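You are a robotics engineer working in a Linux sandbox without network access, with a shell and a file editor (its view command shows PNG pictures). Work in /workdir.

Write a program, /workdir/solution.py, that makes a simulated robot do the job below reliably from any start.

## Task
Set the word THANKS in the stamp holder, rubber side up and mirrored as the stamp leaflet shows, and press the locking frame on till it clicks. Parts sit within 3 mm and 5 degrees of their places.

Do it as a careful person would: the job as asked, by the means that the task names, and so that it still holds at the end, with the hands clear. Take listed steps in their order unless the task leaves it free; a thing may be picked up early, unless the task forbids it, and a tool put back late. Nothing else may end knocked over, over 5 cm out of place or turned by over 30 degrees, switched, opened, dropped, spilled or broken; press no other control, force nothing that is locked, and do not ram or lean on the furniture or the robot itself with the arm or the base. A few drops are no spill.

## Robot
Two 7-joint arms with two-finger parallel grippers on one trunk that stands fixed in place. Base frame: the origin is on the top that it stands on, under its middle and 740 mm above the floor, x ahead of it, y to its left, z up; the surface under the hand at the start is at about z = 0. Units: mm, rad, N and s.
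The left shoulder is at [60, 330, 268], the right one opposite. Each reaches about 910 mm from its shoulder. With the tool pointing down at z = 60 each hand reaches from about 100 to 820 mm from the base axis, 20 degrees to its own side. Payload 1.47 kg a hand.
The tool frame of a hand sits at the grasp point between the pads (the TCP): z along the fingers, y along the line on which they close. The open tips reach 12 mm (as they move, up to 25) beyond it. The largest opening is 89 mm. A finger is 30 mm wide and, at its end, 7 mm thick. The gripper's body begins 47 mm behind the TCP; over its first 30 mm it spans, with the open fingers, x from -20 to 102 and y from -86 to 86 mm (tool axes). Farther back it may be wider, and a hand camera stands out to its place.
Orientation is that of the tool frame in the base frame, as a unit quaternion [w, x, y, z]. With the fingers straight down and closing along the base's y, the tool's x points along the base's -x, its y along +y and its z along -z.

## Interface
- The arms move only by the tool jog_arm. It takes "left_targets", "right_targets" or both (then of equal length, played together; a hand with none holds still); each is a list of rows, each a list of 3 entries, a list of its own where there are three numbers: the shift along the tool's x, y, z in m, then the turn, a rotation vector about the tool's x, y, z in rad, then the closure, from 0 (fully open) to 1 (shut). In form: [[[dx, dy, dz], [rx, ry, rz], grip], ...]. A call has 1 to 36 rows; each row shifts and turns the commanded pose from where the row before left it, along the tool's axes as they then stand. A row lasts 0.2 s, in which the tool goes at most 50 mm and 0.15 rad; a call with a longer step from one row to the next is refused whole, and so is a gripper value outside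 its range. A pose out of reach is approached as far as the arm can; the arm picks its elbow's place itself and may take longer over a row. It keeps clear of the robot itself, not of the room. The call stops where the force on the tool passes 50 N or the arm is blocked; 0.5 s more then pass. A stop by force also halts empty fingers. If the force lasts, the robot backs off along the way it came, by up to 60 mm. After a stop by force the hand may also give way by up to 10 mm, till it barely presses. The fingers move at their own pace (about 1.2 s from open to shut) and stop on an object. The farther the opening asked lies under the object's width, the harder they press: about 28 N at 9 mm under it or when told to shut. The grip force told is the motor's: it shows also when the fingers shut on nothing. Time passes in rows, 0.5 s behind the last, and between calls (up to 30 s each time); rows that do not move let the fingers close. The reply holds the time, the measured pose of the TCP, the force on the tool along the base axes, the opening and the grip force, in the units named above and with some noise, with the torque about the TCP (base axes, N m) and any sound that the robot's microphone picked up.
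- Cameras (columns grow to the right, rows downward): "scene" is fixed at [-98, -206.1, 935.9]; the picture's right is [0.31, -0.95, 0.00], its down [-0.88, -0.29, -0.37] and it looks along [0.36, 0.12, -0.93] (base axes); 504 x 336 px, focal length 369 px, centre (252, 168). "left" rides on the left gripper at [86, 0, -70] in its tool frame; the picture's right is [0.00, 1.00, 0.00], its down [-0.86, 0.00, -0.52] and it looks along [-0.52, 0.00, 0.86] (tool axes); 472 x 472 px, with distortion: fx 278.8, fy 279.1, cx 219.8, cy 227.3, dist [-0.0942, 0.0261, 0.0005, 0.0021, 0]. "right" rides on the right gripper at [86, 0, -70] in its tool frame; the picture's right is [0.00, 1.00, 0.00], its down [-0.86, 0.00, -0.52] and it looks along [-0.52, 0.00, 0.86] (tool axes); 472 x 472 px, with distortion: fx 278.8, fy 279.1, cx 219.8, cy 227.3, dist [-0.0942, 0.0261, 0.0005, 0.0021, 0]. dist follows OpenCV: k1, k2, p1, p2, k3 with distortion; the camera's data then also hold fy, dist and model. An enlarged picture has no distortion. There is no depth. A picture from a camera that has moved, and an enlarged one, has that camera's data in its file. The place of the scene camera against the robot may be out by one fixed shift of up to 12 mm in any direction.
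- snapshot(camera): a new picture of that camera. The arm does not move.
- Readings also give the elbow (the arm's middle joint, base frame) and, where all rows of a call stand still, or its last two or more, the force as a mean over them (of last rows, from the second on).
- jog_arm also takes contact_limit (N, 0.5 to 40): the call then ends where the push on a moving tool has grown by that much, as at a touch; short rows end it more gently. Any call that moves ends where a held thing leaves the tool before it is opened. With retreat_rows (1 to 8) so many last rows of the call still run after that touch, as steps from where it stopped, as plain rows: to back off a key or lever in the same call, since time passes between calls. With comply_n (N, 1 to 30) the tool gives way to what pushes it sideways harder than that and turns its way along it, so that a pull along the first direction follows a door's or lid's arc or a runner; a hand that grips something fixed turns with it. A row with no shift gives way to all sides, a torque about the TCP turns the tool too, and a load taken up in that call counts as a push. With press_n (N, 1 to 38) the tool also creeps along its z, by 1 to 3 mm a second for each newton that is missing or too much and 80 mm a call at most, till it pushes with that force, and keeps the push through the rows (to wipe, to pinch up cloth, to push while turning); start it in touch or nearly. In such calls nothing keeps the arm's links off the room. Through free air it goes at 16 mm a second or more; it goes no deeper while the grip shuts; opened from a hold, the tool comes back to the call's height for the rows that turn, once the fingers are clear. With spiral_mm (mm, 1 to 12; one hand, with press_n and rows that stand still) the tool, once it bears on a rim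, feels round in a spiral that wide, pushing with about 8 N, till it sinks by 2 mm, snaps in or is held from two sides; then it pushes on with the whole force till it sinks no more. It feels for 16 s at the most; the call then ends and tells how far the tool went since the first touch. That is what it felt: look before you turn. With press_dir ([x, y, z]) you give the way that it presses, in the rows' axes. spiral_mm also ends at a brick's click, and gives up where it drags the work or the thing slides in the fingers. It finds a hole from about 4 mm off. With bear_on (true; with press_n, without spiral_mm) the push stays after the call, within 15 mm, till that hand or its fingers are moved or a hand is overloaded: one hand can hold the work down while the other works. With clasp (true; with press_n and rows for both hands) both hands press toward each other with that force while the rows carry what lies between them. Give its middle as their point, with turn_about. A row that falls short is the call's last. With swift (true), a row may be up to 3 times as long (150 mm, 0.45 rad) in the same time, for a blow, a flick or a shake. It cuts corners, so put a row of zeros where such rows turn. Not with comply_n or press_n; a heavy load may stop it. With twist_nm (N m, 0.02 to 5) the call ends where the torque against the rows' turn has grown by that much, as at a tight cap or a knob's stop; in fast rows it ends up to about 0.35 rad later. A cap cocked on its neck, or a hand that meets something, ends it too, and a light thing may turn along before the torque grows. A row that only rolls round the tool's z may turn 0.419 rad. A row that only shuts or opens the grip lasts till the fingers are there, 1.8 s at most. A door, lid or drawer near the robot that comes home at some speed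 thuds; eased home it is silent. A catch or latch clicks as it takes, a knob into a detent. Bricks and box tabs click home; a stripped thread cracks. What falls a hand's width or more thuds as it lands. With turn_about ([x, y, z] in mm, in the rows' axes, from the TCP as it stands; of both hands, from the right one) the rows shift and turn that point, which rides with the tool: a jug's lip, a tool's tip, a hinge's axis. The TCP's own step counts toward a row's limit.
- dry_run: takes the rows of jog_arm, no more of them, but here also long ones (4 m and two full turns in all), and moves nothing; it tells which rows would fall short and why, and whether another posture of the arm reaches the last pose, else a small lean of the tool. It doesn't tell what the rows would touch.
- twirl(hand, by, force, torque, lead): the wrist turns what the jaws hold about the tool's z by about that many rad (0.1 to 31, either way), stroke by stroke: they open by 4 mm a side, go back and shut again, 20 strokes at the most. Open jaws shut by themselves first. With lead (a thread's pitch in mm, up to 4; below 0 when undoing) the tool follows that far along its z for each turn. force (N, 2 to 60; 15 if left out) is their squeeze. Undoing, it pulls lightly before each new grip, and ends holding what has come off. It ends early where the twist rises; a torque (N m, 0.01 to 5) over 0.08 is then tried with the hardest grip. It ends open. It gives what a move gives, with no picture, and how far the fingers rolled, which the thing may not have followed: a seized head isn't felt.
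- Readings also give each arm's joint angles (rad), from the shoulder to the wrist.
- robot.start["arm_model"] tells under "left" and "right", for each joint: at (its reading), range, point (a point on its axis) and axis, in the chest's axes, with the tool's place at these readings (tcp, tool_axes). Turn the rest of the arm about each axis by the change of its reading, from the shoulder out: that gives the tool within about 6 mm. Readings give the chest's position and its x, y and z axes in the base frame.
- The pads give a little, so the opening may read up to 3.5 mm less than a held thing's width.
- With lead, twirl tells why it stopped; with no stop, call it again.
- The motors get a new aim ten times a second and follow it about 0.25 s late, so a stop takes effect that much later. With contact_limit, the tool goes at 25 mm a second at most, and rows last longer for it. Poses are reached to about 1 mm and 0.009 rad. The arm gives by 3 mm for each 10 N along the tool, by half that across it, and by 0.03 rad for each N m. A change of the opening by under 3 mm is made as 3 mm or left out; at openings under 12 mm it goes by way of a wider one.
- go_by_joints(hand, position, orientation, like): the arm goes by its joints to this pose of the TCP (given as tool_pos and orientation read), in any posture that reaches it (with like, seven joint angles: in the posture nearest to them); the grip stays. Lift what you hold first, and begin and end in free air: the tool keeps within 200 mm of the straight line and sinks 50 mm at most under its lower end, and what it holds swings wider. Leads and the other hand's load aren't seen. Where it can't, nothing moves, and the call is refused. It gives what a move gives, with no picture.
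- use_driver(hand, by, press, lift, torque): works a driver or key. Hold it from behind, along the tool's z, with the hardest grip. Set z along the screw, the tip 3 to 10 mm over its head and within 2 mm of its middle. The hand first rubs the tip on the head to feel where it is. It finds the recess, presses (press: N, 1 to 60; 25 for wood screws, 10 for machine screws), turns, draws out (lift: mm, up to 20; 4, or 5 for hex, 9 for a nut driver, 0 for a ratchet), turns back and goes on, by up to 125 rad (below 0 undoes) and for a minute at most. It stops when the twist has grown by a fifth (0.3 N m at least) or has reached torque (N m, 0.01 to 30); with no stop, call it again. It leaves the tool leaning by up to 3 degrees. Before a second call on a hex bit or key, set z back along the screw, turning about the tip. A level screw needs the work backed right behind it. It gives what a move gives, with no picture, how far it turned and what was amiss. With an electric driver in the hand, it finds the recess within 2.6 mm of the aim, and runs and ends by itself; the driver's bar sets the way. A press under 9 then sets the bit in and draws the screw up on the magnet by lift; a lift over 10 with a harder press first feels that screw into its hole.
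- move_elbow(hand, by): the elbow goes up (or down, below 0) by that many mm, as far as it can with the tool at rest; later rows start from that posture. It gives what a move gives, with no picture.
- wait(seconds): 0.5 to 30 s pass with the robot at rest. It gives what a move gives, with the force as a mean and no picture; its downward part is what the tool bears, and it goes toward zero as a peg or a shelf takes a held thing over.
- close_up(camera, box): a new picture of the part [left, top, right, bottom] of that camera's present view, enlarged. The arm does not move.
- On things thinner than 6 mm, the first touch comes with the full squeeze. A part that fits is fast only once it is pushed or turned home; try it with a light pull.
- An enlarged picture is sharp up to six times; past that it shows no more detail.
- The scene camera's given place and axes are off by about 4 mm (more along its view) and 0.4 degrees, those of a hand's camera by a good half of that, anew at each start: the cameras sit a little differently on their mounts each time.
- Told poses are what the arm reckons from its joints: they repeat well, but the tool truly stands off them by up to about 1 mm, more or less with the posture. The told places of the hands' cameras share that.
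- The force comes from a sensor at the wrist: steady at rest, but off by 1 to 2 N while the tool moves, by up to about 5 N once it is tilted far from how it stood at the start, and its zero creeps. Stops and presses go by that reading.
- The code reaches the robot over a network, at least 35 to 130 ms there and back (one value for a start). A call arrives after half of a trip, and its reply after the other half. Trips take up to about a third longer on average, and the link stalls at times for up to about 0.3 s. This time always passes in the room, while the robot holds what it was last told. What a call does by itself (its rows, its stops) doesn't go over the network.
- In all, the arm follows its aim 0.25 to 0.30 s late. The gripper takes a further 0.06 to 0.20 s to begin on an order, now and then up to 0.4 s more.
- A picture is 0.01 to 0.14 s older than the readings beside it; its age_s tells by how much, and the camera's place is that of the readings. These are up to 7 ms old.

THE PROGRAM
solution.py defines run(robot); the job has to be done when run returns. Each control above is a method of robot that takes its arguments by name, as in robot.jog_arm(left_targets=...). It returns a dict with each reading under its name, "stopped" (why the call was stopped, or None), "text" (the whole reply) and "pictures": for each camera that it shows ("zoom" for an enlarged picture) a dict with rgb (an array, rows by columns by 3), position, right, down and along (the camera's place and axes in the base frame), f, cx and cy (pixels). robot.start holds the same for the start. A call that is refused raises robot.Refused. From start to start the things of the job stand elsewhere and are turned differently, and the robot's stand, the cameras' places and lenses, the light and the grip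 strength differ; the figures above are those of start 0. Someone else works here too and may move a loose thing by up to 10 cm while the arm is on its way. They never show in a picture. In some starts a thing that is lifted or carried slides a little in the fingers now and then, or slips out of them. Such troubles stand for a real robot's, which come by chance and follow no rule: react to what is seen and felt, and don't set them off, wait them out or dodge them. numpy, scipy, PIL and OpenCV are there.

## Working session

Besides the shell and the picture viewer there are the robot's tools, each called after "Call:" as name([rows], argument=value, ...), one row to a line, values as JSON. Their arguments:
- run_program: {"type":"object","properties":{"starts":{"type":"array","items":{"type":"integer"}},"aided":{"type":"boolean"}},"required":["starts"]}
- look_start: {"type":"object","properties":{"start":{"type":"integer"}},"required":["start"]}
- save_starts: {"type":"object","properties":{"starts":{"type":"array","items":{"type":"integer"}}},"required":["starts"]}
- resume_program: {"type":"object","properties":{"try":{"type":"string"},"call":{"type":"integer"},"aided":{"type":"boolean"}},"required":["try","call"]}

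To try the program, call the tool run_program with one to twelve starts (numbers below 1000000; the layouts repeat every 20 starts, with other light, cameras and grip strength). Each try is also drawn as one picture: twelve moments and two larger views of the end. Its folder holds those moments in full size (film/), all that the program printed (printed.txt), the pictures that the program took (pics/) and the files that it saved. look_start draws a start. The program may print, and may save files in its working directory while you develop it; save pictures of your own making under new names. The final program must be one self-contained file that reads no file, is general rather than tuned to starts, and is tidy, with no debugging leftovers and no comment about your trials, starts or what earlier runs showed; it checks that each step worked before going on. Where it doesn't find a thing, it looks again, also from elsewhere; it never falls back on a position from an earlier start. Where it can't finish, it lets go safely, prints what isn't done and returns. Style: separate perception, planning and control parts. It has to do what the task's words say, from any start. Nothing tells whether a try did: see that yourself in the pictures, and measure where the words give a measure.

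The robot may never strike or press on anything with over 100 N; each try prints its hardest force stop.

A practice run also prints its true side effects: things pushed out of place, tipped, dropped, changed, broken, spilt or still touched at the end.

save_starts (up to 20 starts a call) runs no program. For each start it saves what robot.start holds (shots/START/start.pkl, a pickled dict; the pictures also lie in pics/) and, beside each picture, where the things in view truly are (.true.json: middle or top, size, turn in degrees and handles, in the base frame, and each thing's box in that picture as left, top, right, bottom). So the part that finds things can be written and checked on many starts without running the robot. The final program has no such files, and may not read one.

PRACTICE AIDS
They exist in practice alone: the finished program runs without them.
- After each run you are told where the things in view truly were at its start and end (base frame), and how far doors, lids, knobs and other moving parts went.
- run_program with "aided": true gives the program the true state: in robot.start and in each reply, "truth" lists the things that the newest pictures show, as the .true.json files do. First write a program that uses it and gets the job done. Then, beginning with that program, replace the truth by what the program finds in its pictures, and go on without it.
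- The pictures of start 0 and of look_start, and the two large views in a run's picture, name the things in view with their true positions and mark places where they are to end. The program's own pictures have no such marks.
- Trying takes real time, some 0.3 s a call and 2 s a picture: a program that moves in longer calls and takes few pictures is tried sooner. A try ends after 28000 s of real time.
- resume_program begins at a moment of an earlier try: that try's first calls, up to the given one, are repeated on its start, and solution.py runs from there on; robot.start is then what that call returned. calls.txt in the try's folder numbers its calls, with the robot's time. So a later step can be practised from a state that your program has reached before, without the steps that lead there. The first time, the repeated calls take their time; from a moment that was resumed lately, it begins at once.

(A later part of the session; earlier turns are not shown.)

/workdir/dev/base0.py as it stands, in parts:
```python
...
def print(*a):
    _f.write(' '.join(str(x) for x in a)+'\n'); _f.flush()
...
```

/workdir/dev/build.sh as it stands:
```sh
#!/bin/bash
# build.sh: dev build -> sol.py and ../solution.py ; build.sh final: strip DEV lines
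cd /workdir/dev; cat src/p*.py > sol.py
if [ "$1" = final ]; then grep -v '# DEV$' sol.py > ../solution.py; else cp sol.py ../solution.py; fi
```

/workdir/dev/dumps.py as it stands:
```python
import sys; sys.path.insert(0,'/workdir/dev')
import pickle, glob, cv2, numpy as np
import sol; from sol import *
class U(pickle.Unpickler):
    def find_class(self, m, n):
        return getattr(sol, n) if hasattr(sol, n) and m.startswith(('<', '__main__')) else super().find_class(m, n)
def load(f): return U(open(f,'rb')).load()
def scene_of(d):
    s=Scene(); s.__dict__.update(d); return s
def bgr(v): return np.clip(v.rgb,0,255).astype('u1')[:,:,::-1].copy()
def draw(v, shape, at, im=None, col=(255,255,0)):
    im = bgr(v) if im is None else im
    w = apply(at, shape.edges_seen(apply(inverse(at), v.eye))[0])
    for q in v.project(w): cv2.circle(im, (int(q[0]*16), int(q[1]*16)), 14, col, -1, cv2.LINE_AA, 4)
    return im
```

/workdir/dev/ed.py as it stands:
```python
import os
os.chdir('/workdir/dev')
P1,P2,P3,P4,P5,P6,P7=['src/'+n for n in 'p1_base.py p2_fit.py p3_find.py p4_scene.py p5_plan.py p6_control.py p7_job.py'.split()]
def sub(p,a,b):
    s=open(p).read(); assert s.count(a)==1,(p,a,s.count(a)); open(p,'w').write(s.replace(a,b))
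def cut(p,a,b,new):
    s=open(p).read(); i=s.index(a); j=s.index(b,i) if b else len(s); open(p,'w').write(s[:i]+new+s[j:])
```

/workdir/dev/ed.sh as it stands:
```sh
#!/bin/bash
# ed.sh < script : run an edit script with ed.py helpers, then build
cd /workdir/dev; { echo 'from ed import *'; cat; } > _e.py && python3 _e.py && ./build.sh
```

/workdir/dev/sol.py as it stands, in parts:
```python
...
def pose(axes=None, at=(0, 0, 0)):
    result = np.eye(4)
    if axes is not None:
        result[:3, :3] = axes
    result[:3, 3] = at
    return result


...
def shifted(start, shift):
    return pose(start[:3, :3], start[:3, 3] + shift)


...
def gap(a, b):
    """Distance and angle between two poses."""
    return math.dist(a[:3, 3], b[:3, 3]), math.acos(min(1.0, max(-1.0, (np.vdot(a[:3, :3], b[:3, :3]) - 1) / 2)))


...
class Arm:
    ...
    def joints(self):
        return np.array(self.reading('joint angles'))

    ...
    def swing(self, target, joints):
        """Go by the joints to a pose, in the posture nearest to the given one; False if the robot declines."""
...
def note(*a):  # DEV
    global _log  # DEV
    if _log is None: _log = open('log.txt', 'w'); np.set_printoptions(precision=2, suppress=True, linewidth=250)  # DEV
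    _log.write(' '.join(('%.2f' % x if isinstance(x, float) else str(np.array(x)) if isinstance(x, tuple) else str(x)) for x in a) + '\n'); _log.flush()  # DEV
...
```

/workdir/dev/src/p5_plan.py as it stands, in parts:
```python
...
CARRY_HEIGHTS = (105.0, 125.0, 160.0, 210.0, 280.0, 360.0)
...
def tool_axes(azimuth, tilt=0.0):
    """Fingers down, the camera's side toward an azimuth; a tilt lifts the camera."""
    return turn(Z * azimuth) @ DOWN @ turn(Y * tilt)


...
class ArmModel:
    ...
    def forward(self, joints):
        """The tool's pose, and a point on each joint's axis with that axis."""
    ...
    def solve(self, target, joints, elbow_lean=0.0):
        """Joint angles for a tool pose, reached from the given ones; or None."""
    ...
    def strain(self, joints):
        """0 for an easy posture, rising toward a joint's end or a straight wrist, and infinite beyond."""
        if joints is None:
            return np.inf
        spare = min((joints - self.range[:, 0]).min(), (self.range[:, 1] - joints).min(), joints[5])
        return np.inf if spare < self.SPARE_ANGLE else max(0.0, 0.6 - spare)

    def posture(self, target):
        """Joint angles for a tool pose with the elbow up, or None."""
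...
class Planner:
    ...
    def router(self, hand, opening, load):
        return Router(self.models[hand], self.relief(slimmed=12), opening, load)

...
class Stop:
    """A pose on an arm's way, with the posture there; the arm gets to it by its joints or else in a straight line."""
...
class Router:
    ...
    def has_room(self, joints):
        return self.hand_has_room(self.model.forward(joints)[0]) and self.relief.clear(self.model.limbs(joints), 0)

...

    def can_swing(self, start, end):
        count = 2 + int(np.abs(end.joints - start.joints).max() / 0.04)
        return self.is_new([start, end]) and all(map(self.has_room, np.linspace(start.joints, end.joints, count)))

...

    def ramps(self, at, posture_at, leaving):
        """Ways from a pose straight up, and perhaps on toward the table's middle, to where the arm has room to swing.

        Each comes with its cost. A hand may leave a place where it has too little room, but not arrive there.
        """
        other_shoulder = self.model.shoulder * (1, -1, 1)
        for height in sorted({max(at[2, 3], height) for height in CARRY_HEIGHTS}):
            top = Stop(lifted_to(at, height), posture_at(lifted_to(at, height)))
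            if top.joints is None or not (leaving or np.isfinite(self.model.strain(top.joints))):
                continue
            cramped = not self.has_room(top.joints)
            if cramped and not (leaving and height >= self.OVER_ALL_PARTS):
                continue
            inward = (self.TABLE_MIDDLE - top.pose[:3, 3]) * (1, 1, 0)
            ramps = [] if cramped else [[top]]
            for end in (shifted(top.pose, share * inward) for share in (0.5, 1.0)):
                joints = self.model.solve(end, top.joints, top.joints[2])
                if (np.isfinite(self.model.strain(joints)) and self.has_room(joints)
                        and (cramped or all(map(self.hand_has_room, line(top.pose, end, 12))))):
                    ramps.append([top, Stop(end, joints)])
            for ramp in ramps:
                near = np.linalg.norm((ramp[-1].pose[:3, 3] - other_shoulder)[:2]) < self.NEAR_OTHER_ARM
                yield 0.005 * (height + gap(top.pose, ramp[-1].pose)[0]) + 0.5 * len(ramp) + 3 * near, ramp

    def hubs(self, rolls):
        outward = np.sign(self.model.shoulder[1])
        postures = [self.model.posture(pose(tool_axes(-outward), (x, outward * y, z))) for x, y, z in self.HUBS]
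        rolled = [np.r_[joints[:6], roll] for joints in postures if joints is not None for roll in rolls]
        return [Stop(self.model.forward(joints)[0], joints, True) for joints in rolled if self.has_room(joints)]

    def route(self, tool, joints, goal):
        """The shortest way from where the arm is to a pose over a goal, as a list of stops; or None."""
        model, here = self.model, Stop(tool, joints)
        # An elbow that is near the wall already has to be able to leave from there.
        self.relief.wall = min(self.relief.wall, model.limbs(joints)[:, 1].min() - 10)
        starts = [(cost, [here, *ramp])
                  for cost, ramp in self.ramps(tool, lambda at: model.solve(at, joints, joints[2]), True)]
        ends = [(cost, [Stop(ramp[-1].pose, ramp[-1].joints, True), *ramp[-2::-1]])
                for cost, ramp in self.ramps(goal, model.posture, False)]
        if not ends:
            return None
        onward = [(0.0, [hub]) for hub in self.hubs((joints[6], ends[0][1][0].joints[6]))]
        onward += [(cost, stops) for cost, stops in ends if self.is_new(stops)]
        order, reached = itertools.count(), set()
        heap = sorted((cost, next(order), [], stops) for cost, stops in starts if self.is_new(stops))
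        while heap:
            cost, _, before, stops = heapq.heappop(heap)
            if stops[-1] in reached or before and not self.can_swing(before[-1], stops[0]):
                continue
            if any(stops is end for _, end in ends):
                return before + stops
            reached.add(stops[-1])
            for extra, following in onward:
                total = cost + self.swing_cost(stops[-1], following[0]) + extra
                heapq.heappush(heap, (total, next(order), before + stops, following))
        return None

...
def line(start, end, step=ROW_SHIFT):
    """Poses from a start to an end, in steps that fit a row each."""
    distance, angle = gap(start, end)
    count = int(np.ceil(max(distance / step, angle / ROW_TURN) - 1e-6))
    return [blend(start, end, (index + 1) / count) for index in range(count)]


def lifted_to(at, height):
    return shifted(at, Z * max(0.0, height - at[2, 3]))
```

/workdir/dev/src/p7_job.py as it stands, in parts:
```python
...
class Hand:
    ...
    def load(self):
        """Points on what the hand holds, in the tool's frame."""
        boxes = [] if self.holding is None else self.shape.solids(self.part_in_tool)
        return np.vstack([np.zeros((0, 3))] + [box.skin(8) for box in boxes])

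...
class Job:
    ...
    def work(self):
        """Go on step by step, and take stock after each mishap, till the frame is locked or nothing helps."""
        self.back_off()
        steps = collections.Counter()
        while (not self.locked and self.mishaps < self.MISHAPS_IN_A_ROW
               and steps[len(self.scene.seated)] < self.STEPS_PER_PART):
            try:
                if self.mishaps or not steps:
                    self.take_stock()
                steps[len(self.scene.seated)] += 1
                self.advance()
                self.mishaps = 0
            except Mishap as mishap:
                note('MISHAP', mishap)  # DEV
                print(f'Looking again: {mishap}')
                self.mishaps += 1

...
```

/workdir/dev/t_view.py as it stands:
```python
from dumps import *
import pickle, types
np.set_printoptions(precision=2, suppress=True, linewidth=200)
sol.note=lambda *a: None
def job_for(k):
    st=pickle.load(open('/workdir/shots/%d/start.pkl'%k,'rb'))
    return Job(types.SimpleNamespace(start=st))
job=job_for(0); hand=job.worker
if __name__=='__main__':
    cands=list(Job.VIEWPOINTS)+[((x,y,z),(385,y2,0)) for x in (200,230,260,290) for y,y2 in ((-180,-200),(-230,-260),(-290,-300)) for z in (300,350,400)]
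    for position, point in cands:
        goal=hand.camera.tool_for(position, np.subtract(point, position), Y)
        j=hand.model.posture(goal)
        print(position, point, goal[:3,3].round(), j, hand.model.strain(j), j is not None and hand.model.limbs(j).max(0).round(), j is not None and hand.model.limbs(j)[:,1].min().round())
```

```bash
cd /workdir/dev; cut -c1-260 ../runs/046_start103/log.txt | sed -n 1,110p
```

```text
  swing r [ 290.  -163.4  357.4] q [ 0.64 -0.65 -0.01  2.24 -0.    1.56 -2.52] [ 0.01 -0.   -0.   -0.   -0.    0.    0.  ] None 
  swing l [289.7 127.2 289.7] q [ 0.72 -0.59  0.    2.4   0.    1.34 -2.42] [-0. -0.  0.  0.  0. -0. -0.] None 
  swing l [269.5 419.8 229.8] q [-0.39 -0.91 -0.01  2.74 -0.01  1.31 -2.41] [ 0.01 -0.   -0.01 -0.   -0.    0.    0.01] None 
  swing l [-108.9  660.1  329.6] q [-1.96 -0.37 -0.07  2.11 -0.02  1.4  -2.02] [ 0.09 -0.   -0.07 -0.   -0.02  0.    0.03] None 
  jog r 1 {} [ 289.6 -163.   357.3] q [ 0.64 -0.65 -0.01  2.24 -0.    1.56 -2.52] F [-0.4, 0.1, 0.1] op 88.90 None 
  swing r [259.1 -57.7 388.6] q [ 0.81 -0.44 -0.    2.01  0.17  1.6  -2.38] [ 0.  0. -0. -0. -0.  0.  0.] None 
bar 22.00 0.84 [306.24  -0.9   32.  ]
  snap 0
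holder False [306.72   0.19   9.61] [ -0.14   0.02 -89.71] 1.00 464
bar 16.00 0.85 [392.25   0.1   26.  ]
  snap 1
frame [392.73   0.7   21.74] [-0.  0.  1.] 0.99 533 -1.60
  jog r 1 {} [259.  -58.2 388.4] q [ 0.81 -0.44 -0.    2.01  0.17  1.6  -2.38] F [-0.3, -0.3, -0.3] op 88.90 None 
  swing r [260.   39.8 199.6] q [ 1.08 -0.13 -0.    2.27 -0.    1.01 -2.38] [ 0.  0. -0. -0. -0.  0. -0.] None 
  swing r [393.   -3.1 127.3] q [ 0.58  0.43  0.04  1.76  0.31  1.39 -2.61] [-0.04 -0.    0.04  0.   -0.02 -0.01  0.01] None 
calib [307.03   0.57   9.26] 1.00
  swing r [308.  -23.3 161.3] q [ 0.82 -0.16  0.07  2.42  0.02  0.88 -0.75] [-0.07 -0.    0.07 -0.    0.02 -0.   -0.01] None 
calib [308.84   0.8    8.3 ] 1.00
  swing r [260.5  -5.3 147.2] q [ 1.   -0.25  0.08  2.58 -0.18  0.71  1.06] [-0.08  0.    0.08 -0.    0.03 -0.   -0.03] None 
calib [309.56   0.15   8.57] 1.00
  swing r [294.8  55.7 141.5] q [ 1.01  0.19  0.1   2.04 -0.21  1.12  2.56] [-0.09 -0.    0.1  -0.   -0.02  0.    0.02] None 
calib [308.94  -0.98   8.94] 1.00
mount [-0.38  1.72 -1.3 ] [0.03 0.05 0.  ] [308.71   0.23  10.48]
  jog r 1 {} [294.6  55.6 141.4] q [ 1.01  0.19  0.1   2.04 -0.21  1.12  2.56] F [-0.2, -0.2, 0.3] op 88.90 None 
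  swing r [258.9 -58.  388.5] q [ 0.83 -0.44 -0.01  2.01  0.17  1.6  -2.38] [ 0.01 -0.   -0.01  0.   -0.01  0.    0.  ] None 
bar 22.00 0.84 [307.71   0.4   32.  ]
  snap 2
holder False [307.8    0.15  11.33] [ -0.06   0.04 -89.67] 1.00 464
bar 16.00 0.83 [393.72   1.4   26.  ]
  snap 3
frame [393.77   0.76  23.58] [-0.  0.  1.] 0.99 533 0.20
  peg T [(np.float64(1.57), 0.62, 89), (np.float64(1.57), 0.62, 89), (np.float64(1.57), 0.62, 89)]
  peg H [(np.float64(1.68), 0.8, 0)]
  peg A [(np.float64(1.62), 0.83, 0)]
  peg N [(np.float64(1.64), 0.79, 0), (np.float64(1.0), 0.5, 0)]
  peg K [(np.float64(1.55), 0.86, 0), (np.float64(1.17), 0.65, 0)]
  peg S [(np.float64(1.78), 0.95, 0), (np.float64(1.13), 0.55, 0)]
survey {'T': array([175., 206.,  10.]), 'H': array([ 414., -143.,   28.]), 'A': array([ 304., -136.,   28.]), 'N': array([347., 121.,  28.]), 'K': array([252., -87.,  28.]), 'S': array([222., -40.,  28.])} [307.8    0.15  11.33] 1
  swing r [270.5  78.1 316.7] q [ 0.89 -0.1   0.08  1.92  0.27  1.3  -2.33] [-0.09 -0.    0.08  0.    0.01  0.   -0.01] None 
  peg T [(np.float64(1.73), 0.79, 89)]
survey {'T': array([176., 206.,  10.]), 'H': array([ 414., -143.,   28.]), 'A': array([ 304., -136.,   28.]), 'N': array([347., 121.,  28.]), 'K': array([252., -87.,  28.]), 'S': array([222., -40.,  28.])} [307.8    0.15  11.33] 0
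  jog r 1 {} [270.4  78.1 316.6] q [ 0.89 -0.1   0.08  1.92  0.27  1.3  -2.33] F [-0.4, -0.7, -0.5] op 31.70 None 
  swing r [269.5  -0.1 105.2] q [ 0.88 -0.06  0.12  2.5   0.02  0.7   1.7 ] [-0.12 -0.    0.12  0.    0.02 -0.   -0.01] None 
  jog r 7 {} [167.6 212.  104.2] q [ 1.24  0.42  0.14  1.86 -0.08  0.87  2.13] F [0.2, -0.3, 0.1] op 31.70 None 
  jog r 1 {} [165.8 214.1  84.8] q [ 1.67  0.47 -0.32  1.87  0.2   0.83  1.94] F [-0.4, -0.2, 0.1] op 31.70 None 
  peg T [(np.float64(1.76), 0.8, 89), (np.float64(1.76), 0.8, 89), (np.float64(1.76), 0.8, 89)]
hover T lay right tip [ 5.   0.  31.3] tool z [-0.  0. -1.] [190.06 195.53  10.  ] [1.2 0. ] 0.80
  snap 4
  jog r 1 {} [166.  216.3  72. ] q [ 1.7   0.51 -0.35  1.86  0.23  0.81  1.93] F [0.5, -0.4, -0.3] op 31.70 None 
  jog r 9 {'contact_limit': 5} [166.2 215.7  29.9] q [ 1.67  0.58 -0.32  1.88  0.26  0.72  1.9 ] F [-0.4, -0.2, -0.1] op 31.70 None 
  jog r 1 {} [166.2 215.7  29.9] q [ 1.67  0.58 -0.32  1.88  0.26  0.72  1.9 ] F [-0.4, -0.3, 0.0] op 18.00 None 
  jog r 3 {} [166.6 216.   76.6] q [ 1.68  0.5  -0.34  1.86  0.22  0.82  1.93] F [0.0, 0.2, -0.2] op 18.00 None right hand out of reach, approached as far as the arm can: row 3 (row 3: the arm would meet the other arm; short by 8.0 mm and 0.0 rad)
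  snap 5
held [-0.06 -0.38 -0.72] [-0.07  0.11  0.04] 0.95 131
  leg declined 0 [(False, array([167., 216.,  77.])), (False, array([167., 216., 105.])), (False, array([270.,   0., 105.])), (True, array([260.,  68., 105.])), (False, array([250., 137., 105.]))]
  leg declined 0 [(False, array([167., 216.,  77.])), (False, array([167., 216., 210.])), (False, array([270.,   0., 210.])), (True, array([260.,  68., 105.])), (False, array([250., 137., 105.]))]
  leg declined 0 [(False, array([167., 216.,  77.])), (False, array([167., 216., 360.])), (False, array([270.,   0., 360.])), (True, array([260.,  68., 105.])), (False, array([250., 137., 105.]))]
no route right [250.4  136.96  84.24] [ 1.68  0.5  -0.34  1.86  0.22  0.82  1.93]
  leg declined 0 [(False, array([167., 216.,  77.])), (False, array([167., 216., 105.])), (False, array([270.,   0., 105.])), (True, array([247.,  66., 105.])), (False, array([225., 132., 105.]))]
  leg declined 0 [(False, array([167., 216.,  77.])), (False, array([167., 216., 210.])), (False, array([270.,   0., 210.])), (True, array([247.,  66., 105.])), (False, array([225., 132., 105.]))]
  leg declined 0 [(False, array([167., 216.,  77.])), (False, array([167., 216., 360.])), (False, array([270.,   0., 360.])), (True, array([247.,  66., 105.])), (False, array([225., 132., 105.]))]
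no route right [224.65 131.58  84.24] [ 1.68  0.5  -0.34  1.86  0.22  0.82  1.93]
  leg declined 0 [(False, array([167., 216.,  77.])), (False, array([167., 216., 105.])), (False, array([270.,   0., 105.])), (True, array([259.,  62., 105.])), (False, array([248., 124., 105.]))]
  leg declined 0 [(False, array([167., 216.,  77.])), (False, array([167., 216., 210.])), (False, array([270.,   0., 210.])), (True, array([259.,  62., 105.])), (False, array([248., 124., 105.]))]
  leg declined 0 [(False, array([167., 216.,  77.])), (False, array([167., 216., 360.])), (False, array([270.,   0., 360.])), (True, array([259.,  62., 105.])), (False, array([248., 124., 105.]))]
no route right [248.5  123.75  84.24] [ 1.68  0.5  -0.34  1.86  0.22  0.82  1.93]
  leg declined 0 [(False, array([167., 216.,  77.])), (False, array([167., 216., 105.])), (False, array([270.,   0., 105.])), (True, array([260.,  64., 105.])), (False, array([251., 128., 105.]))]
  leg declined 0 [(False, array([167., 216.,  77.])), (False, array([167., 216., 210.])), (False, array([270.,   0., 210.])), (True, array([260.,  64., 105.])), (False, array([251., 128., 105.]))]
  leg declined 0 [(False, array([167., 216.,  77.])), (False, array([167., 216., 360.])), (False, array([270.,   0., 360.])), (True, array([260.,  64., 105.])), (False, array([251., 128., 105.]))]
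no route right [250.69 127.83  84.24] [ 1.68  0.5  -0.34  1.86  0.22  0.82  1.93]
  leg declined 0 [(False, array([167., 216.,  77.])), (False, array([167., 216., 105.])), (False, array([270.,   0., 105.])), (True, array([207.,  84., 105.])), (False, array([143., 168., 105.]))]
  leg declined 0 [(False, array([167., 216.,  77.])), (False, array([167., 216., 210.])), (False, array([270.,   0., 210.])), (True, array([207.,  84., 105.])), (False, array([143., 168., 105.]))]
  leg declined 0 [(False, array([167., 216.,  77.])), (False, array([167., 216., 360.])), (False, array([270.,   0., 360.])), (True, array([207.,  84., 105.])), (False, array([143., 168., 105.]))]
no route right [143.35 168.42  74.24] [ 1.68  0.5  -0.34  1.86  0.22  0.82  1.93]
  leg declined 0 [(False, array([167., 216.,  77.])), (False, array([167., 216., 105.])), (False, array([270.,   0., 105.])), (True, array([205.,  88., 105.])), (False, array([140., 177., 105.]))]
  leg declined 0 [(False, array([167., 216.,  77.])), (False, array([167., 216., 210.])), (False, array([270.,   0., 210.])), (True, array([205.,  88., 105.])), (False, array([140., 177., 105.]))]
  leg declined 0 [(False, array([167., 216.,  77.])), (False, array([167., 216., 360.])), (False, array([270.,   0., 360.])), (True, array([205.,  88., 105.])), (False, array([140., 177., 105.]))]
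no route right [139.95 176.9   74.24] [ 1.68  0.5  -0.34  1.86  0.22  0.82  1.93]
  leg declined 0 [(False, array([167., 216.,  77.])), (False, array([167., 216., 105.])), (False, array([270.,   0., 105.])), (True, array([206.,  82., 105.])), (False, array([143., 164., 105.]))]
  leg declined 0 [(False, array([167., 216.,  77.])), (False, array([167., 216., 210.])), (False, array([270.,   0., 210.])), (True, array([206.,  82., 105.])), (False, array([143., 164., 105.]))]
  leg declined 0 [(False, array([167., 216.,  77.])), (False, array([167., 216., 360.])), (False, array([270.,   0., 360.])), (True, array([206.,  82., 105.])), (False, array([143., 164., 105.]))]
no route right [142.69 163.83  74.24] [ 1.68  0.5  -0.34  1.86  0.22  0.82  1.93]
  leg declined 0 [(False, array([167., 216.,  77.])), (False, array([167., 216., 105.])), (False, array([270.,   0., 105.])), (True, array([258.,  60., 105.])), (False, array([245., 121., 105.]))]
  leg declined 0 [(False, array([167., 216.,  77.])), (False, array([167., 216., 210.])), (False, array([270.,   0., 210.])), (True, array([258.,  60., 105.])), (False, array([245., 121., 105.]))]
  leg declined 0 [(False, array([167., 216.,  77.])), (False, array([167., 216., 360.])), (False, array([270.,   0., 360.])), (True, array([258.,  60., 105.])), (False, array([245., 121., 105.]))]
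no route right [245.04 120.65  84.24] [ 1.68  0.5  -0.34  1.86  0.22  0.82  1.93]
  leg declined 0 [(False, array([167., 216.,  77.])), (False, array([167., 216., 105.])), (False, array([270.,   0., 105.])), (True, array([206.,  56., 105.])), (False, array([142., 113., 105.]))]
  leg declined 0 [(False, array([167., 216.,  77.])), (False, array([167., 216., 210.])), (False, array([270.,   0., 210.])), (True, array([206.,  56., 105.])), (False, array([142., 113., 105.]))]
  leg declined 0 [(False, array([167., 216.,  77.])), (False, array([167., 216., 360.])), (False, array([270.,   0., 360.])), (True, array([206.,  56., 105.])), (False, array([142., 113., 105.]))]
no route right [142.4  112.96  74.24] [ 1.68  0.5  -0.34  1.86  0.22  0.82  1.93]
  leg declined 0 [(False, array([167., 216.,  77.])), (False, array([167., 216., 105.])), (False, array([270.,   0., 105.])), (True, array([248.,  64., 105.])), (False, array([226., 127., 105.]))]
  leg declined 0 [(False, array([167., 216.,  77.])), (False, array([167., 216., 210.])), (False, array([270.,   0., 210.])), (True, array([248.,  64., 105.])), (False, array([226., 127., 105.]))]
  leg declined 0 [(False, array([167., 216.,  77.])), (False, array([167., 216., 360.])), (False, array([270.,   0., 360.])), (True, array([248.,  64., 105.])), (False, array([226., 127., 105.]))]
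no route right [225.6  127.04  84.24] [ 1.68  0.5  -0.34  1.86  0.22  0.82  1.93]
  leg declined 0 [(False, array([167., 216.,  77.])), (False, array([167., 216., 105.])), (False, array([270.,   0., 105.])), (True, array([299., 156., 105.]))]
  leg declined 0 [(False, array([167., 216.,  77.])), (False, array([167., 216., 210.])), (False, array([270.,   0., 210.])), (True, array([299., 156., 105.]))]
  leg declined 0 [(False, array([167., 216.,  77.])), (False, array([167., 216., 360.])), (False, array([270.,   0., 360.])), (True, array([299., 156., 105.]))]
no route right [299.35 156.42  84.24] [ 1.68  0.5  -0.34  1.86  0.22  0.82  1.93]
  leg declined 0 [(False, array([167., 216.,  77.])), (False, array([167., 216., 105.])), (False, array([270.,   0., 105.])), (True, array([274.,  84., 105.])), (False, array([279., 167., 105.]))]
  leg declined 0 [(False, array([167., 216.,  77.])), (False, array([167., 216., 210.])), (False, array([270.,   0., 210.])), (True, array([274.,  84., 105.])), (False, array([279., 167., 105.]))]
  leg declined 0 [(False, array([167., 216.,  77.])), (False, array([167., 216., 360.])), (False, array([270.,   0., 360.])), (True, array([274.,  84., 105.])), (False, array([279., 167., 105.]))]
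no route right [278.96 167.35  84.24] [ 1.68  0.5  -0.34  1.86  0.22  0.82  1.93]
  leg declined 0 [(False, array([167., 216.,  77.])), (False, array([167., 216., 105.])), (False, array([270.,   0., 105.])), (True, array([273.,  82., 105.])), (False, array([276., 164., 105.]))]
  leg declined 0 [(False, array([167., 216.,  77.])), (False, array([167., 216., 210.])), (False, array([270.,   0., 210.])), (True, array([273.,  82., 105.])), (False, array([276., 164., 105.]))]
  leg declined 0 [(False, array([167., 216.,  77.])), (False, array([167., 216., 360.])), (False, array([270.,   0., 360.])), (True, array([273.,  82., 105.])), (False, array([276., 164., 105.]))]
no route right [275.5  164.25  84.24] [ 1.68  0.5  -0.34  1.86  0.22  0.82  1.93]
  leg declined 0 [(False, array([167., 216.,  77.])), (False, array([167., 216., 105.])), (False, array([270.,   0., 105.])), (True, array([272.,  80., 105.])), (False, array([273., 160., 105.]))]
  leg declined 0 [(False, array([167., 216.,  77.])), (False, array([167., 216., 210.])), (False, array([270.,   0., 210.])), (True, array([272.,  80., 105.])), (False, array([273., 160., 105.]))]
  leg declined 0 [(False, array([167., 216.,  77.])), (False, array([167., 216., 360.])), (False, array([270.,   0., 360.])), (True, array([272.,  80., 105.])), (False, array([273., 160., 105.]))]
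no route right [273.31 160.17  84.24] [ 1.68  0.5  -0.34  1.86  0.22  0.82  1.93]
```

```bash
cd /workdir/dev; cat > t_park.py <<'E'
from t_view import *
h=job.hands['left']; m=h.model
for p in [(-110,660,330),(-140,720,300),(-160,760,280),(-170,780,260),(-100,790,280),(-50,810,280),(-200,740,280),(-250,700,280),(-180,800,300)]:
    j=m.posture(pose(tool_axes(0),p))
    print(p, round(np.linalg.norm((np.array(p)-m.shoulder)[:2])), j, m.strain(j), m.forward(j)[1][2].round(), m.forward(j)[1][3].round())
E
python t_park.py; ls ../runs | tail -12; ls ../runs/052_start100/pics | head
```

```text
(-110, 660, 330) 371 [-2.05 -0.36  0.    2.11 -0.    1.39 -2.05] 0.0 [108. 237. 542.] [ 85. 281. 560.]
(-140, 720, 300) 438 [-2.04 -0.14 -0.    1.98 -0.    1.3  -2.04] 0.0 [ 78. 294. 558.] [ 55. 340. 565.]
(-160, 760, 280) 483 [-2.04  0.02 -0.    1.87 -0.    1.25 -2.04] 0.0 [ 58. 334. 561.] [ 34. 381. 560.]
(-170, 780, 260) 505 [-2.04  0.1  -0.    1.83 -0.    1.21 -2.04] 0.0 [ 47. 356. 560.] [ 23. 402. 554.]
(-100, 790, 280) 487 [-1.9   0.03 -0.    1.86 -0.    1.26 -1.91] 0.0 [ 57. 338. 561.] [ 40. 388. 559.]
(-50, 810, 280) 492 [-1.8   0.05 -0.    1.83 -0.    1.26 -1.8 ] 0.0 [ 57. 344. 561.] [ 45. 395. 558.]
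(-200, 740, 280) 485 [-2.14  0.03 -0.    1.86 -0.    1.25 -2.14] 0.0 [ 56. 336. 561.] [ 28. 381. 560.]
(-250, 700, 280) 483 [-2.27  0.02 -0.    1.87 -0.    1.25 -2.27] 0.0 [ 57. 333. 561.] [ 23. 374. 560.]
(-180, 800, 300) 528 [-2.04  0.17 -0.    1.63 -0.    1.34 -2.04] 0.0 [ 38. 373. 557.] [ 14. 420. 548.]
043_start104
043_start105
043_start106
043_start107
043_start108
043_start109
044_start100
046_start103
046_start107
047_start107
048_start107
052_start100
000_left.json
000_left.png
000_right.json
000_right.png
000_scene.json
000_scene.png
022_left.json
022_left.png
023_left.json
023_left.png
```

```bash
cd /workdir/dev; cp -r src src_bak_ctx9a; ./ed.sh <<'E'
cut(P5, '''    def ramps(self, at, posture_at, leaving):''', '''    def route(self, tool, joints, goal):''', '''    def ramps(self, at, posture_at, leaving):
        """Ways from a pose straight up, and perhaps on toward the table's middle, to where the arm has room to swing.

        Each comes with its cost. A hand may leave a place where it has too little room, but not arrive there; as a
        last resort it leaves on a slant.
        """
        other_shoulder = self.model.shoulder * (1, -1, 1)
        for height in sorted({max(at[2, 3], height) for height in CARRY_HEIGHTS}):
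            top = Stop(lifted_to(at, height), posture_at(lifted_to(at, height)))
            if top.joints is None or not (leaving or np.isfinite(self.model.strain(top.joints))):
                continue
            cramped = not self.has_room(top.joints)
            inward = (self.TABLE_MIDDLE - top.pose[:3, 3]) * (1, 1, 0)
            ramps = [] if cramped else [(0.5, [top])]
            for share in (0.5, 1.0) if leaving or not cramped else ():
                end = shifted(top.pose, share * inward)
                end = Stop(end, self.model.solve(end, top.joints, top.joints[2]))
                if np.isinf(self.model.strain(end.joints)) or not self.has_room(end.joints):
                    continue
                if height >= self.OVER_ALL_PARTS if cramped else self.can_slide(top.pose, end.pose):
                    ramps.append((1.0, [top, end]))
                if leaving and self.can_slide(at, end.pose):
                    ramps.append((4.0, [end]))
            for cost, ramp in ramps:
                near = np.linalg.norm((ramp[-1].pose[:3, 3] - other_shoulder)[:2]) < self.NEAR_OTHER_ARM
                yield cost + 0.005 * (height + gap(top.pose, ramp[-1].pose)[0]) + 3 * near, ramp

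    def hubs(self, rolls):
        outward = np.sign(self.model.shoulder[1])
        postures = [self.model.posture(pose(tool_axes(-outward), (x, outward * y, z))) for x, y, z in self.HUBS]
        rolled = [np.r_[joints[:6], roll] for joints in postures if joints is not None for roll in rolls]
        return [Stop(self.model.forward(joints)[0], joints, True) for joints in rolled if self.has_room(joints)]

''')
sub(P5, '''    def can_swing(self, start, end):''', '''    def can_slide(self, start, end):
        return all(map(self.hand_has_room, line(start, end, 12)))

    def can_swing(self, start, end):''')
sub(P7, '(-110, 660, 330)', '(-160, 760, 280)')
sub(P7, '''            except Mishap as mishap:
                note('MISHAP', mishap)  # DEV
''', '''            except Exception as mishap:  # a fit or a plan that breaks down counts as a mishap, too
                note('MISHAP', repr(mishap))  # DEV
                if not isinstance(mishap, Mishap): import traceback; traceback.print_exc()  # DEV
''')
E
cat > t_route3.py <<'E'
from t_view import *
import sys,time
job=job_for(203)
for f in sorted(glob.glob('/workdir/runs/046_start103/route0*.pkl'))[::4]:
    sc,side,tool,q,goal,op,ld=load(f)
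    job.scene.__dict__.update(sc)
    t=time.time(); r=job.planner.router(side,op,ld)
    print(f[-25:],side,tool[:3,3].round(),goal[:3,3].round())
    for k in range(10):
        route=r.route(tool,q,goal)
        print('   ',round(time.time()-t,2),route and [(int(s.by_joints),*s.pose[:3,3].round().astype(int).tolist(),round(float(s.joints[6]),1)) for s in route])
        if not route or np.linalg.norm((route[1].pose-route[0].pose)[:2,3])>5: break
        r.declined.append((route[0].joints,route[1].joints))
E
python t_route3.py
```

```text
046_start103/route009.pkl right [167. 216.  77.] [250. 137.  84.]
    1.19 [(0, 167, 216, 77, 1.9), (0, 167, 216, 105, 2.0), (0, 270, 0, 105, 1.7), (1, 260, 68, 105, -2.4), (0, 250, 137, 105, -2.3)]
    2.05 [(0, 167, 216, 77, 1.9), (0, 167, 216, 210, 2.0), (0, 270, 0, 210, 1.8), (1, 260, 68, 105, -2.4), (0, 250, 137, 105, -2.3)]
    2.82 [(0, 167, 216, 77, 1.9), (0, 167, 216, 360, 2.0), (0, 270, 0, 360, 1.8), (1, 260, 68, 105, -2.4), (0, 250, 137, 105, -2.3)]
    3.5 [(0, 167, 216, 77, 1.9), (0, 270, 0, 105, 1.7), (1, 260, 68, 105, -2.4), (0, 250, 137, 105, -2.3)]
046_start103/route013.pkl right [167. 216.  77.] [143. 168.  74.]
    0.84 [(0, 167, 216, 77, 1.9), (0, 167, 216, 105, 2.0), (0, 270, 0, 105, 1.7), (1, 207, 84, 105, -1.9), (0, 143, 168, 105, -1.7)]
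    1.54 [(0, 167, 216, 77, 1.9), (0, 167, 216, 210, 2.0), (0, 270, 0, 210, 1.8), (1, 207, 84, 105, -1.9), (0, 143, 168, 105, -1.7)]
    2.37 [(0, 167, 216, 77, 1.9), (0, 167, 216, 360, 2.0), (0, 270, 0, 360, 1.8), (1, 207, 84, 105, -1.9), (0, 143, 168, 105, -1.7)]
    3.26 [(0, 167, 216, 77, 1.9), (0, 270, 0, 105, 1.7), (1, 207, 84, 105, -1.9), (0, 143, 168, 105, -1.7)]
046_start103/route017.pkl right [167. 216.  77.] [142. 113.  74.]
    0.86 [(0, 167, 216, 77, 1.9), (0, 167, 216, 105, 2.0), (0, 270, 0, 105, 1.7), (1, 206, 56, 105, -2.3), (0, 142, 113, 105, -2.1)]
    1.85 [(0, 167, 216, 77, 1.9), (0, 167, 216, 210, 2.0), (0, 270, 0, 210, 1.8), (1, 206, 56, 105, -2.3), (0, 142, 113, 105, -2.1)]
    2.88 [(0, 167, 216, 77, 1.9), (0, 167, 216, 360, 2.0), (0, 270, 0, 360, 1.8), (1, 206, 56, 105, -2.3), (0, 142, 113, 105, -2.1)]
    3.82 [(0, 167, 216, 77, 1.9), (0, 270, 0, 105, 1.7), (1, 206, 56, 105, -2.3), (0, 142, 113, 105, -2.1)]
046_start103/route021.pkl right [167. 216.  77.] [276. 164.  84.]
    0.46 [(0, 167, 216, 77, 1.9), (0, 167, 216, 105, 2.0), (0, 270, 0, 105, 1.7), (1, 273, 82, 105, 1.8), (0, 276, 164, 105, 1.9)]
    0.87 [(0, 167, 216, 77, 1.9), (0, 167, 216, 210, 2.0), (0, 270, 0, 210, 1.8), (1, 273, 82, 105, 1.8), (0, 276, 164, 105, 1.9)]
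    1.33 [(0, 167, 216, 77, 1.9), (0, 167, 216, 360, 2.0), (0, 270, 0, 360, 1.8), (1, 273, 82, 105, 1.8), (0, 276, 164, 105, 1.9)]
    1.76 [(0, 167, 216, 77, 1.9), (0, 270, 0, 105, 1.7), (1, 273, 82, 105, 1.8), (0, 276, 164, 105, 1.9)]
046_start103/route025.pkl right [167. 216.  77.] [299. 152.  84.]
    0.68 [(0, 167, 216, 77, 1.9), (0, 167, 216, 105, 2.0), (0, 270, 0, 105, 1.7), (1, 299, 152, 105, -1.7)]
    1.37 [(0, 167, 216, 77, 1.9), (0, 167, 216, 210, 2.0), (0, 270, 0, 210, 1.8), (1, 299, 152, 105, -1.7)]
    2.2 [(0, 167, 216, 77, 1.9), (0, 167, 216, 360, 2.0), (0, 270, 0, 360, 1.8), (1, 299, 152, 105, -1.7)]
    3.05 [(0, 167, 216, 77, 1.9), (0, 270, 0, 105, 1.7), (1, 299, 152, 105, -1.7)]
046_start103/route029.pkl right [167. 216.  77.] [251.  24.  84.]
    1.15 [(0, 167, 216, 77, 1.9), (0, 167, 216, 105, 2.0), (0, 270, 0, 105, 1.7), (1, 251, 24, 105, -2.1)]
    1.83 [(0, 167, 216, 77, 1.9), (0, 167, 216, 210, 2.0), (0, 270, 0, 210, 1.8), (1, 251, 24, 105, -2.1)]
    2.37 [(0, 167, 216, 77, 1.9), (0, 167, 216, 360, 2.0), (0, 270, 0, 360, 1.8), (1, 251, 24, 105, -2.1)]
    3.12 [(0, 167, 216, 77, 1.9), (0, 270, 0, 105, 1.7), (1, 251, 24, 105, -2.1)]
046_start103/route033.pkl right [167. 216.  77.] [235. 145.  84.]
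    0.47 [(0, 167, 216, 77, 1.9), (0, 167, 216, 105, 2.0), (0, 270, 0, 105, 1.7), (1, 253, 73, 105, 2.5), (0, 235, 145, 105, 2.6)]
    0.89 [(0, 167, 216, 77, 1.9), (0, 167, 216, 210, 2.0), (0, 270, 0, 210, 1.8), (1, 253, 73, 105, 2.5), (0, 235, 145, 105, 2.6)]
    1.35 [(0, 167, 216, 77, 1.9), (0, 167, 216, 360, 2.0), (0, 270, 0, 360, 1.8), (1, 253, 73, 105, 2.5), (0, 235, 145, 105, 2.6)]
    1.83 [(0, 167, 216, 77, 1.9), (0, 270, 0, 105, 1.7), (1, 253, 73, 105, 2.5), (0, 235, 145, 105, 2.6)]
046_start103/route037.pkl right [167. 216.  77.] [399. 167.  84.]
    0.45 [(0, 167, 216, 77, 1.9), (0, 167, 216, 105, 2.0), (0, 270, 0, 105, 1.7), (1, 399, 167, 105, 2.0)]
    0.81 [(0, 167, 216, 77, 1.9), (0, 167, 216, 210, 2.0), (0, 270, 0, 210, 1.8), (1, 399, 167, 105, 2.0)]
    1.1 [(0, 167, 216, 77, 1.9), (0, 167, 216, 360, 2.0), (0, 270, 0, 360, 1.8), (1, 399, 167, 105, 2.0)]
    1.52 [(0, 167, 216, 77, 1.9), (0, 270, 0, 105, 1.7), (1, 399, 167, 105, 2.0)]
046_start103/route041.pkl right [167. 216.  77.] [287. 288.  74.]
    0.8 [(0, 167, 216, 77, 1.9), (0, 167, 216, 105, 2.0), (0, 270, 0, 105, 1.7), (1, 279, 144, 105, -2.0), (0, 287, 288, 105, -1.9)]
    1.5 [(0, 167, 216, 77, 1.9), (0, 167, 216, 210, 2.0), (0, 270, 0, 210, 1.8), (1, 279, 144, 105, -2.0), (0, 287, 288, 105, -1.9)]
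    2.46 [(0, 167, 216, 77, 1.9), (0, 167, 216, 360, 2.0), (0, 270, 0, 360, 1.8), (1, 279, 144, 105, -2.0), (0, 287, 288, 105, -1.9)]
    3.42 [(0, 167, 216, 77, 1.9), (0, 270, 0, 105, 1.7), (1, 279, 144, 105, -2.0), (0, 287, 288, 105, -1.9)]
046_start103/route045.pkl right [167. 216.  77.] [283. 169.  84.]
    0.66 [(0, 167, 216, 77, 1.9), (0, 167, 216, 105, 2.0), (0, 270, 0, 105, 1.7), (1, 277, 85, 105, 2.5), (0, 283, 169, 105, 2.5)]
    1.26 [(0, 167, 216, 77, 1.9), (0, 167, 216, 210, 2.0), (0, 270, 0, 210, 1.8), (1, 277, 85, 105, 2.5), (0, 283, 169, 105, 2.5)]
    1.7 [(0, 167, 216, 77, 1.9), (0, 167, 216, 360, 2.0), (0, 270, 0, 360, 1.8), (1, 277, 85, 105, 2.5), (0, 283, 169, 105, 2.5)]
    2.18 [(0, 167, 216, 77, 1.9), (0, 270, 0, 105, 1.7), (1, 277, 85, 105, 2.5), (0, 283, 169, 105, 2.5)]
046_start103/route049.pkl right [167. 216.  77.] [251. 320.  74.]
    0.69 [(0, 167, 216, 77, 1.9), (0, 167, 216, 105, 2.0), (0, 270, 0, 105, 1.7), (1, 270, 0, 105, -1.8), (0, 251, 320, 105, -1.5)]
    1.3 [(0, 167, 216, 77, 1.9), (0, 167, 216, 210, 2.0), (0, 270, 0, 210, 1.8), (1, 270, 0, 105, -1.8), (0, 251, 320, 105, -1.5)]
    1.98 [(0, 167, 216, 77, 1.9), (0, 167, 216, 360, 2.0), (0, 270, 0, 360, 1.8), (1, 270, 0, 105, -1.8), (0, 251, 320, 105, -1.5)]
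    2.85 [(0, 167, 216, 77, 1.9), (0, 270, 0, 105, 1.7), (1, 270, 0, 105, -1.8), (0, 251, 320, 105, -1.5)]
046_start103/route053.pkl right [167. 216.  77.] [308. 328.  74.]
    0.87 [(0, 167, 216, 77, 1.9), (0, 167, 216, 105, 2.0), (0, 270, 0, 105, 1.7), (1, 289, 164, 105, -1.3), (0, 308, 328, 105, -1.2)]
    1.58 [(0, 167, 216, 77, 1.9), (0, 167, 216, 210, 2.0), (0, 270, 0, 210, 1.8), (1, 289, 164, 105, -1.3), (0, 308, 328, 105, -1.2)]
    2.19 [(0, 167, 216, 77, 1.9), (0, 167, 216, 360, 2.0), (0, 270, 0, 360, 1.8), (1, 289, 164, 105, -1.3), (0, 308, 328, 105, -1.2)]
    2.76 [(0, 167, 216, 77, 1.9), (0, 270, 0, 105, 1.7), (1, 289, 164, 105, -1.3), (0, 308, 328, 105, -1.2)]
046_start103/route057.pkl right [167. 216.  77.] [346. 331.  74.]
    0.38 [(0, 167, 216, 77, 1.9), (0, 167, 216, 105, 2.0), (0, 270, 0, 105, 1.7), (1, 346, 331, 105, 0.8)]
    0.83 [(0, 167, 216, 77, 1.9), (0, 167, 216, 210, 2.0), (0, 270, 0, 210, 1.8), (1, 346, 331, 105, 0.8)]
    1.41 [(0, 167, 216, 77, 1.9), (0, 167, 216, 360, 2.0), (0, 270, 0, 360, 1.8), (1, 346, 331, 105, 0.8)]
    2.05 [(0, 167, 216, 77, 1.9), (0, 270, 0, 105, 1.7), (1, 346, 331, 105, 0.8)]
046_start103/route061.pkl right [167. 216.  77.] [ 360. -143.   84.]
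    0.63 [(0, 167, 216, 77, 1.9), (0, 167, 216, 105, 2.0), (0, 270, 0, 105, 1.7), (1, 360, -143, 105, 2.3)]
    1.07 [(0, 167, 216, 77, 1.9), (0, 167, 216, 210, 2.0), (0, 270, 0, 210, 1.8), (1, 360, -143, 105, 2.3)]
    1.37 [(0, 167, 216, 77, 1.9), (0, 167, 216, 360, 2.0), (0, 270, 0, 360, 1.8), (1, 360, -143, 105, 2.3)]
    1.87 [(0, 167, 216, 77, 1.9), (0, 270, 0, 105, 1.7), (1, 360, -143, 105, 2.3)]
046_start103/route065.pkl right [167. 216.  77.] [393. 160.  84.]
    0.37 [(0, 167, 216, 77, 1.9), (0, 167, 216, 105, 2.0), (0, 270, 0, 105, 1.7), (1, 393, 160, 105, 1.3)]
    0.67 [(0, 167, 216, 77, 1.9), (0, 167, 216, 210, 2.0), (0, 270, 0, 210, 1.8), (1, 393, 160, 105, 1.3)]
    0.93 [(0, 167, 216, 77, 1.9), (0, 167, 216, 360, 2.0), (0, 270, 0, 360, 1.8), (1, 393, 160, 105, 1.3)]
    1.33 [(0, 167, 216, 77, 1.9), (0, 270, 0, 105, 1.7), (1, 393, 160, 105, 1.3)]
046_start103/route069.pkl right [167. 216.  77.] [253. -53. 389.]
    0.86 [(0, 167, 216, 77, 1.9), (0, 167, 216, 105, 2.0), (0, 270, 0, 105, 1.7), (1, 253, -53, 389, -2.4)]
    1.67 [(0, 167, 216, 77, 1.9), (0, 167, 216, 210, 2.0), (0, 270, 0, 210, 1.8), (1, 253, -53, 389, -2.4)]
    2.53 [(0, 167, 216, 77, 1.9), (0, 167, 216, 360, 2.0), (0, 270, 0, 360, 1.8), (1, 253, -53, 389, -2.4)]
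    3.34 [(0, 167, 216, 77, 1.9), (0, 270, 0, 105, 1.7), (1, 253, -53, 389, -2.4)]
046_start103/route073.pkl right [167. 216.  77.] [187. -26. 254.]
    0.49 [(0, 167, 216, 77, 1.9), (0, 167, 216, 105, 2.0), (0, 270, 0, 105, 1.7), (1, 250, -260, 330, -1.6), (1, 187, -26, 254, -1.6)]
    1.01 [(0, 167, 216, 77, 1.9), (0, 167, 216, 210, 2.0), (0, 270, 0, 210, 1.8), (1, 250, -260, 330, -1.6), (1, 187, -26, 254, -1.6)]
    1.56 [(0, 167, 216, 77, 1.9), (0, 167, 216, 360, 2.0), (0, 270, 0, 360, 1.8), (1, 250, -260, 330, -1.6), (1, 187, -26, 254, -1.6)]
    2.08 [(0, 167, 216, 77, 1.9), (0, 270, 0, 105, 1.7), (1, 250, -260, 330, -1.6), (1, 187, -26, 254, -1.6)]
046_start103/route077.pkl right [167. 216.  77.] [344. 194. 218.]
    0.65 [(0, 167, 216, 77, 1.9), (0, 167, 216, 105, 2.0), (0, 270, 0, 105, 1.7), (1, 260, 40, 200, -2.6), (1, 344, 194, 218, -2.6)]
    1.14 [(0, 167, 216, 77, 1.9), (0, 167, 216, 210, 2.0), (0, 270, 0, 210, 1.8), (1, 260, 40, 200, -2.6), (1, 344, 194, 218, -2.6)]
    1.72 [(0, 167, 216, 77, 1.9), (0, 167, 216, 360, 2.0), (0, 270, 0, 360, 1.8), (1, 260, 40, 200, -2.6), (1, 344, 194, 218, -2.6)]
    2.39 [(0, 167, 216, 77, 1.9), (0, 270, 0, 105, 1.7), (1, 260, 40, 200, -2.6), (1, 344, 194, 218, -2.6)]
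046_start103/route081.pkl right [167. 216.  77.] [ 291. -191.  321.]
    0.9 [(0, 167, 216, 77, 1.9), (0, 167, 216, 105, 2.0), (0, 270, 0, 105, 1.7), (1, 291, -191, 321, -2.6)]
    1.77 [(0, 167, 216, 77, 1.9), (0, 167, 216, 210, 2.0), (0, 270, 0, 210, 1.8), (1, 291, -191, 321, -2.6)]
    2.57 [(0, 167, 216, 77, 1.9), (0, 167, 216, 360, 2.0), (0, 270, 0, 360, 1.8), (1, 291, -191, 321, -2.6)]
    3.49 [(0, 167, 216, 77, 1.9), (0, 270, 0, 105, 1.7), (1, 291, -191, 321, -2.6)]
046_start103/route085.pkl right [167. 216.  77.] [241.  73. 317.]
    0.54 [(0, 167, 216, 77, 1.9), (0, 167, 216, 105, 2.0), (0, 270, 0, 105, 1.7), (1, 260, 40, 200, -2.3), (1, 241, 73, 317, -2.3)]
    1.12 [(0, 167, 216, 77, 1.9), (0, 167, 216, 210, 2.0), (0, 270, 0, 210, 1.8), (1, 260, 40, 200, -2.3), (1, 241, 73, 317, -2.3)]
    1.76 [(0, 167, 216, 77, 1.9), (0, 167, 216, 360, 2.0), (0, 270, 0, 360, 1.8), (1, 260, 40, 200, -2.3), (1, 241, 73, 317, -2.3)]
    2.24 [(0, 167, 216, 77, 1.9), (0, 270, 0, 105, 1.7), (1, 260, 40, 200, -2.3), (1, 241, 73, 317, -2.3)]
046_start103/route089.pkl right [167. 216.  77.] [285. -75. 389.]
    0.5 [(0, 167, 216, 77, 1.9), (0, 167, 216, 105, 2.0), (0, 270, 0, 105, 1.7), (1, 285, -75, 389, -2.5)]
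    1.03 [(0, 167, 216, 77, 1.9), (0, 167, 216, 210, 2.0), (0, 270, 0, 210, 1.8), (1, 285, -75, 389, -2.5)]
    1.66 [(0, 167, 216, 77, 1.9), (0, 167, 216, 360, 2.0), (0, 270, 0, 360, 1.8), (1, 285, -75, 389, -2.5)]
    2.19 [(0, 167, 216, 77, 1.9), (0, 270, 0, 105, 1.7), (1, 285, -75, 389, -2.5)]
046_start103/route093.pkl right [167. 216.  77.] [219. -48. 254.]
    0.5 [(0, 167, 216, 77, 1.9), (0, 167, 216, 105, 2.0), (0, 270, 0, 105, 1.7), (1, 250, -260, 330, -1.7), (1, 219, -48, 254, -1.7)]
    1.14 [(0, 167, 216, 77, 1.9), (0, 167, 216, 210, 2.0), (0, 270, 0, 210, 1.8), (1, 250, -260, 330, -1.7), (1, 219, -48, 254, -1.7)]
    1.54 [(0, 167, 216, 77, 1.9), (0, 167, 216, 360, 2.0), (0, 270, 0, 360, 1.8), (1, 250, -260, 330, -1.7), (1, 219, -48, 254, -1.7)]
    2.06 [(0, 167, 216, 77, 1.9), (0, 270, 0, 105, 1.7), (1, 250, -260, 330, -1.7), (1, 219, -48, 254, -1.7)]
046_start103/route097.pkl right [167. 216.  77.] [335. 238. 218.]
    0.57 [(0, 167, 216, 77, 1.9), (0, 167, 216, 105, 2.0), (0, 270, 0, 105, 1.7), (1, 260, 40, 200, -2.5), (1, 335, 238, 218, -2.5)]
    1.15 [(0, 167, 216, 77, 1.9), (0, 167, 216, 210, 2.0), (0, 270, 0, 210, 1.8), (1, 260, 40, 200, -2.5), (1, 335, 238, 218, -2.5)]
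    1.81 [(0, 167, 216, 77, 1.9), (0, 167, 216, 360, 2.0), (0, 270, 0, 360, 1.8), (1, 260, 40, 200, -2.5), (1, 335, 238, 218, -2.5)]
    2.46 [(0, 167, 216, 77, 1.9), (0, 270, 0, 105, 1.7), (1, 260, 40, 200, -2.5), (1, 335, 238, 218, -2.5)]
```

```bash
cd /workdir/dev; ./ed.sh <<'E'
sub(P5, '''                if height >= self.OVER_ALL_PARTS if cramped else self.can_slide(top.pose, end.pose):
''', '''                if (height >= self.OVER_ALL_PARTS) if cramped else self.can_slide(top.pose, end.pose):
''')
E
tail -5 ../solution.py
```

```text
def pack(view):  # DEV
    return dict(png=cv2.imencode('.png', np.clip(view.rgb + 0.5, 0, 255).astype('u1'))[1], told=view.told, pose=view.pose, f=view.f, centre=view.centre, blockers=[(b.half, b.pose) for b in view.blockers])  # DEV
def unpack(d):  # DEV
    v = View(dict(right=d['told'][:3, 0], down=d['told'][:3, 1], along=d['told'][:3, 2], position=d['told'][:3, 3], f=d['f'], cx=d['centre'][0] + 0.5, cy=d['centre'][1] + 0.5, rgb=cv2.imdecode(d['png'], 1)), blockers=[Box(-h, h, at) for h, at in d['blockers']])  # DEV
    v.pose = d['pose']; return v  # DEV
```

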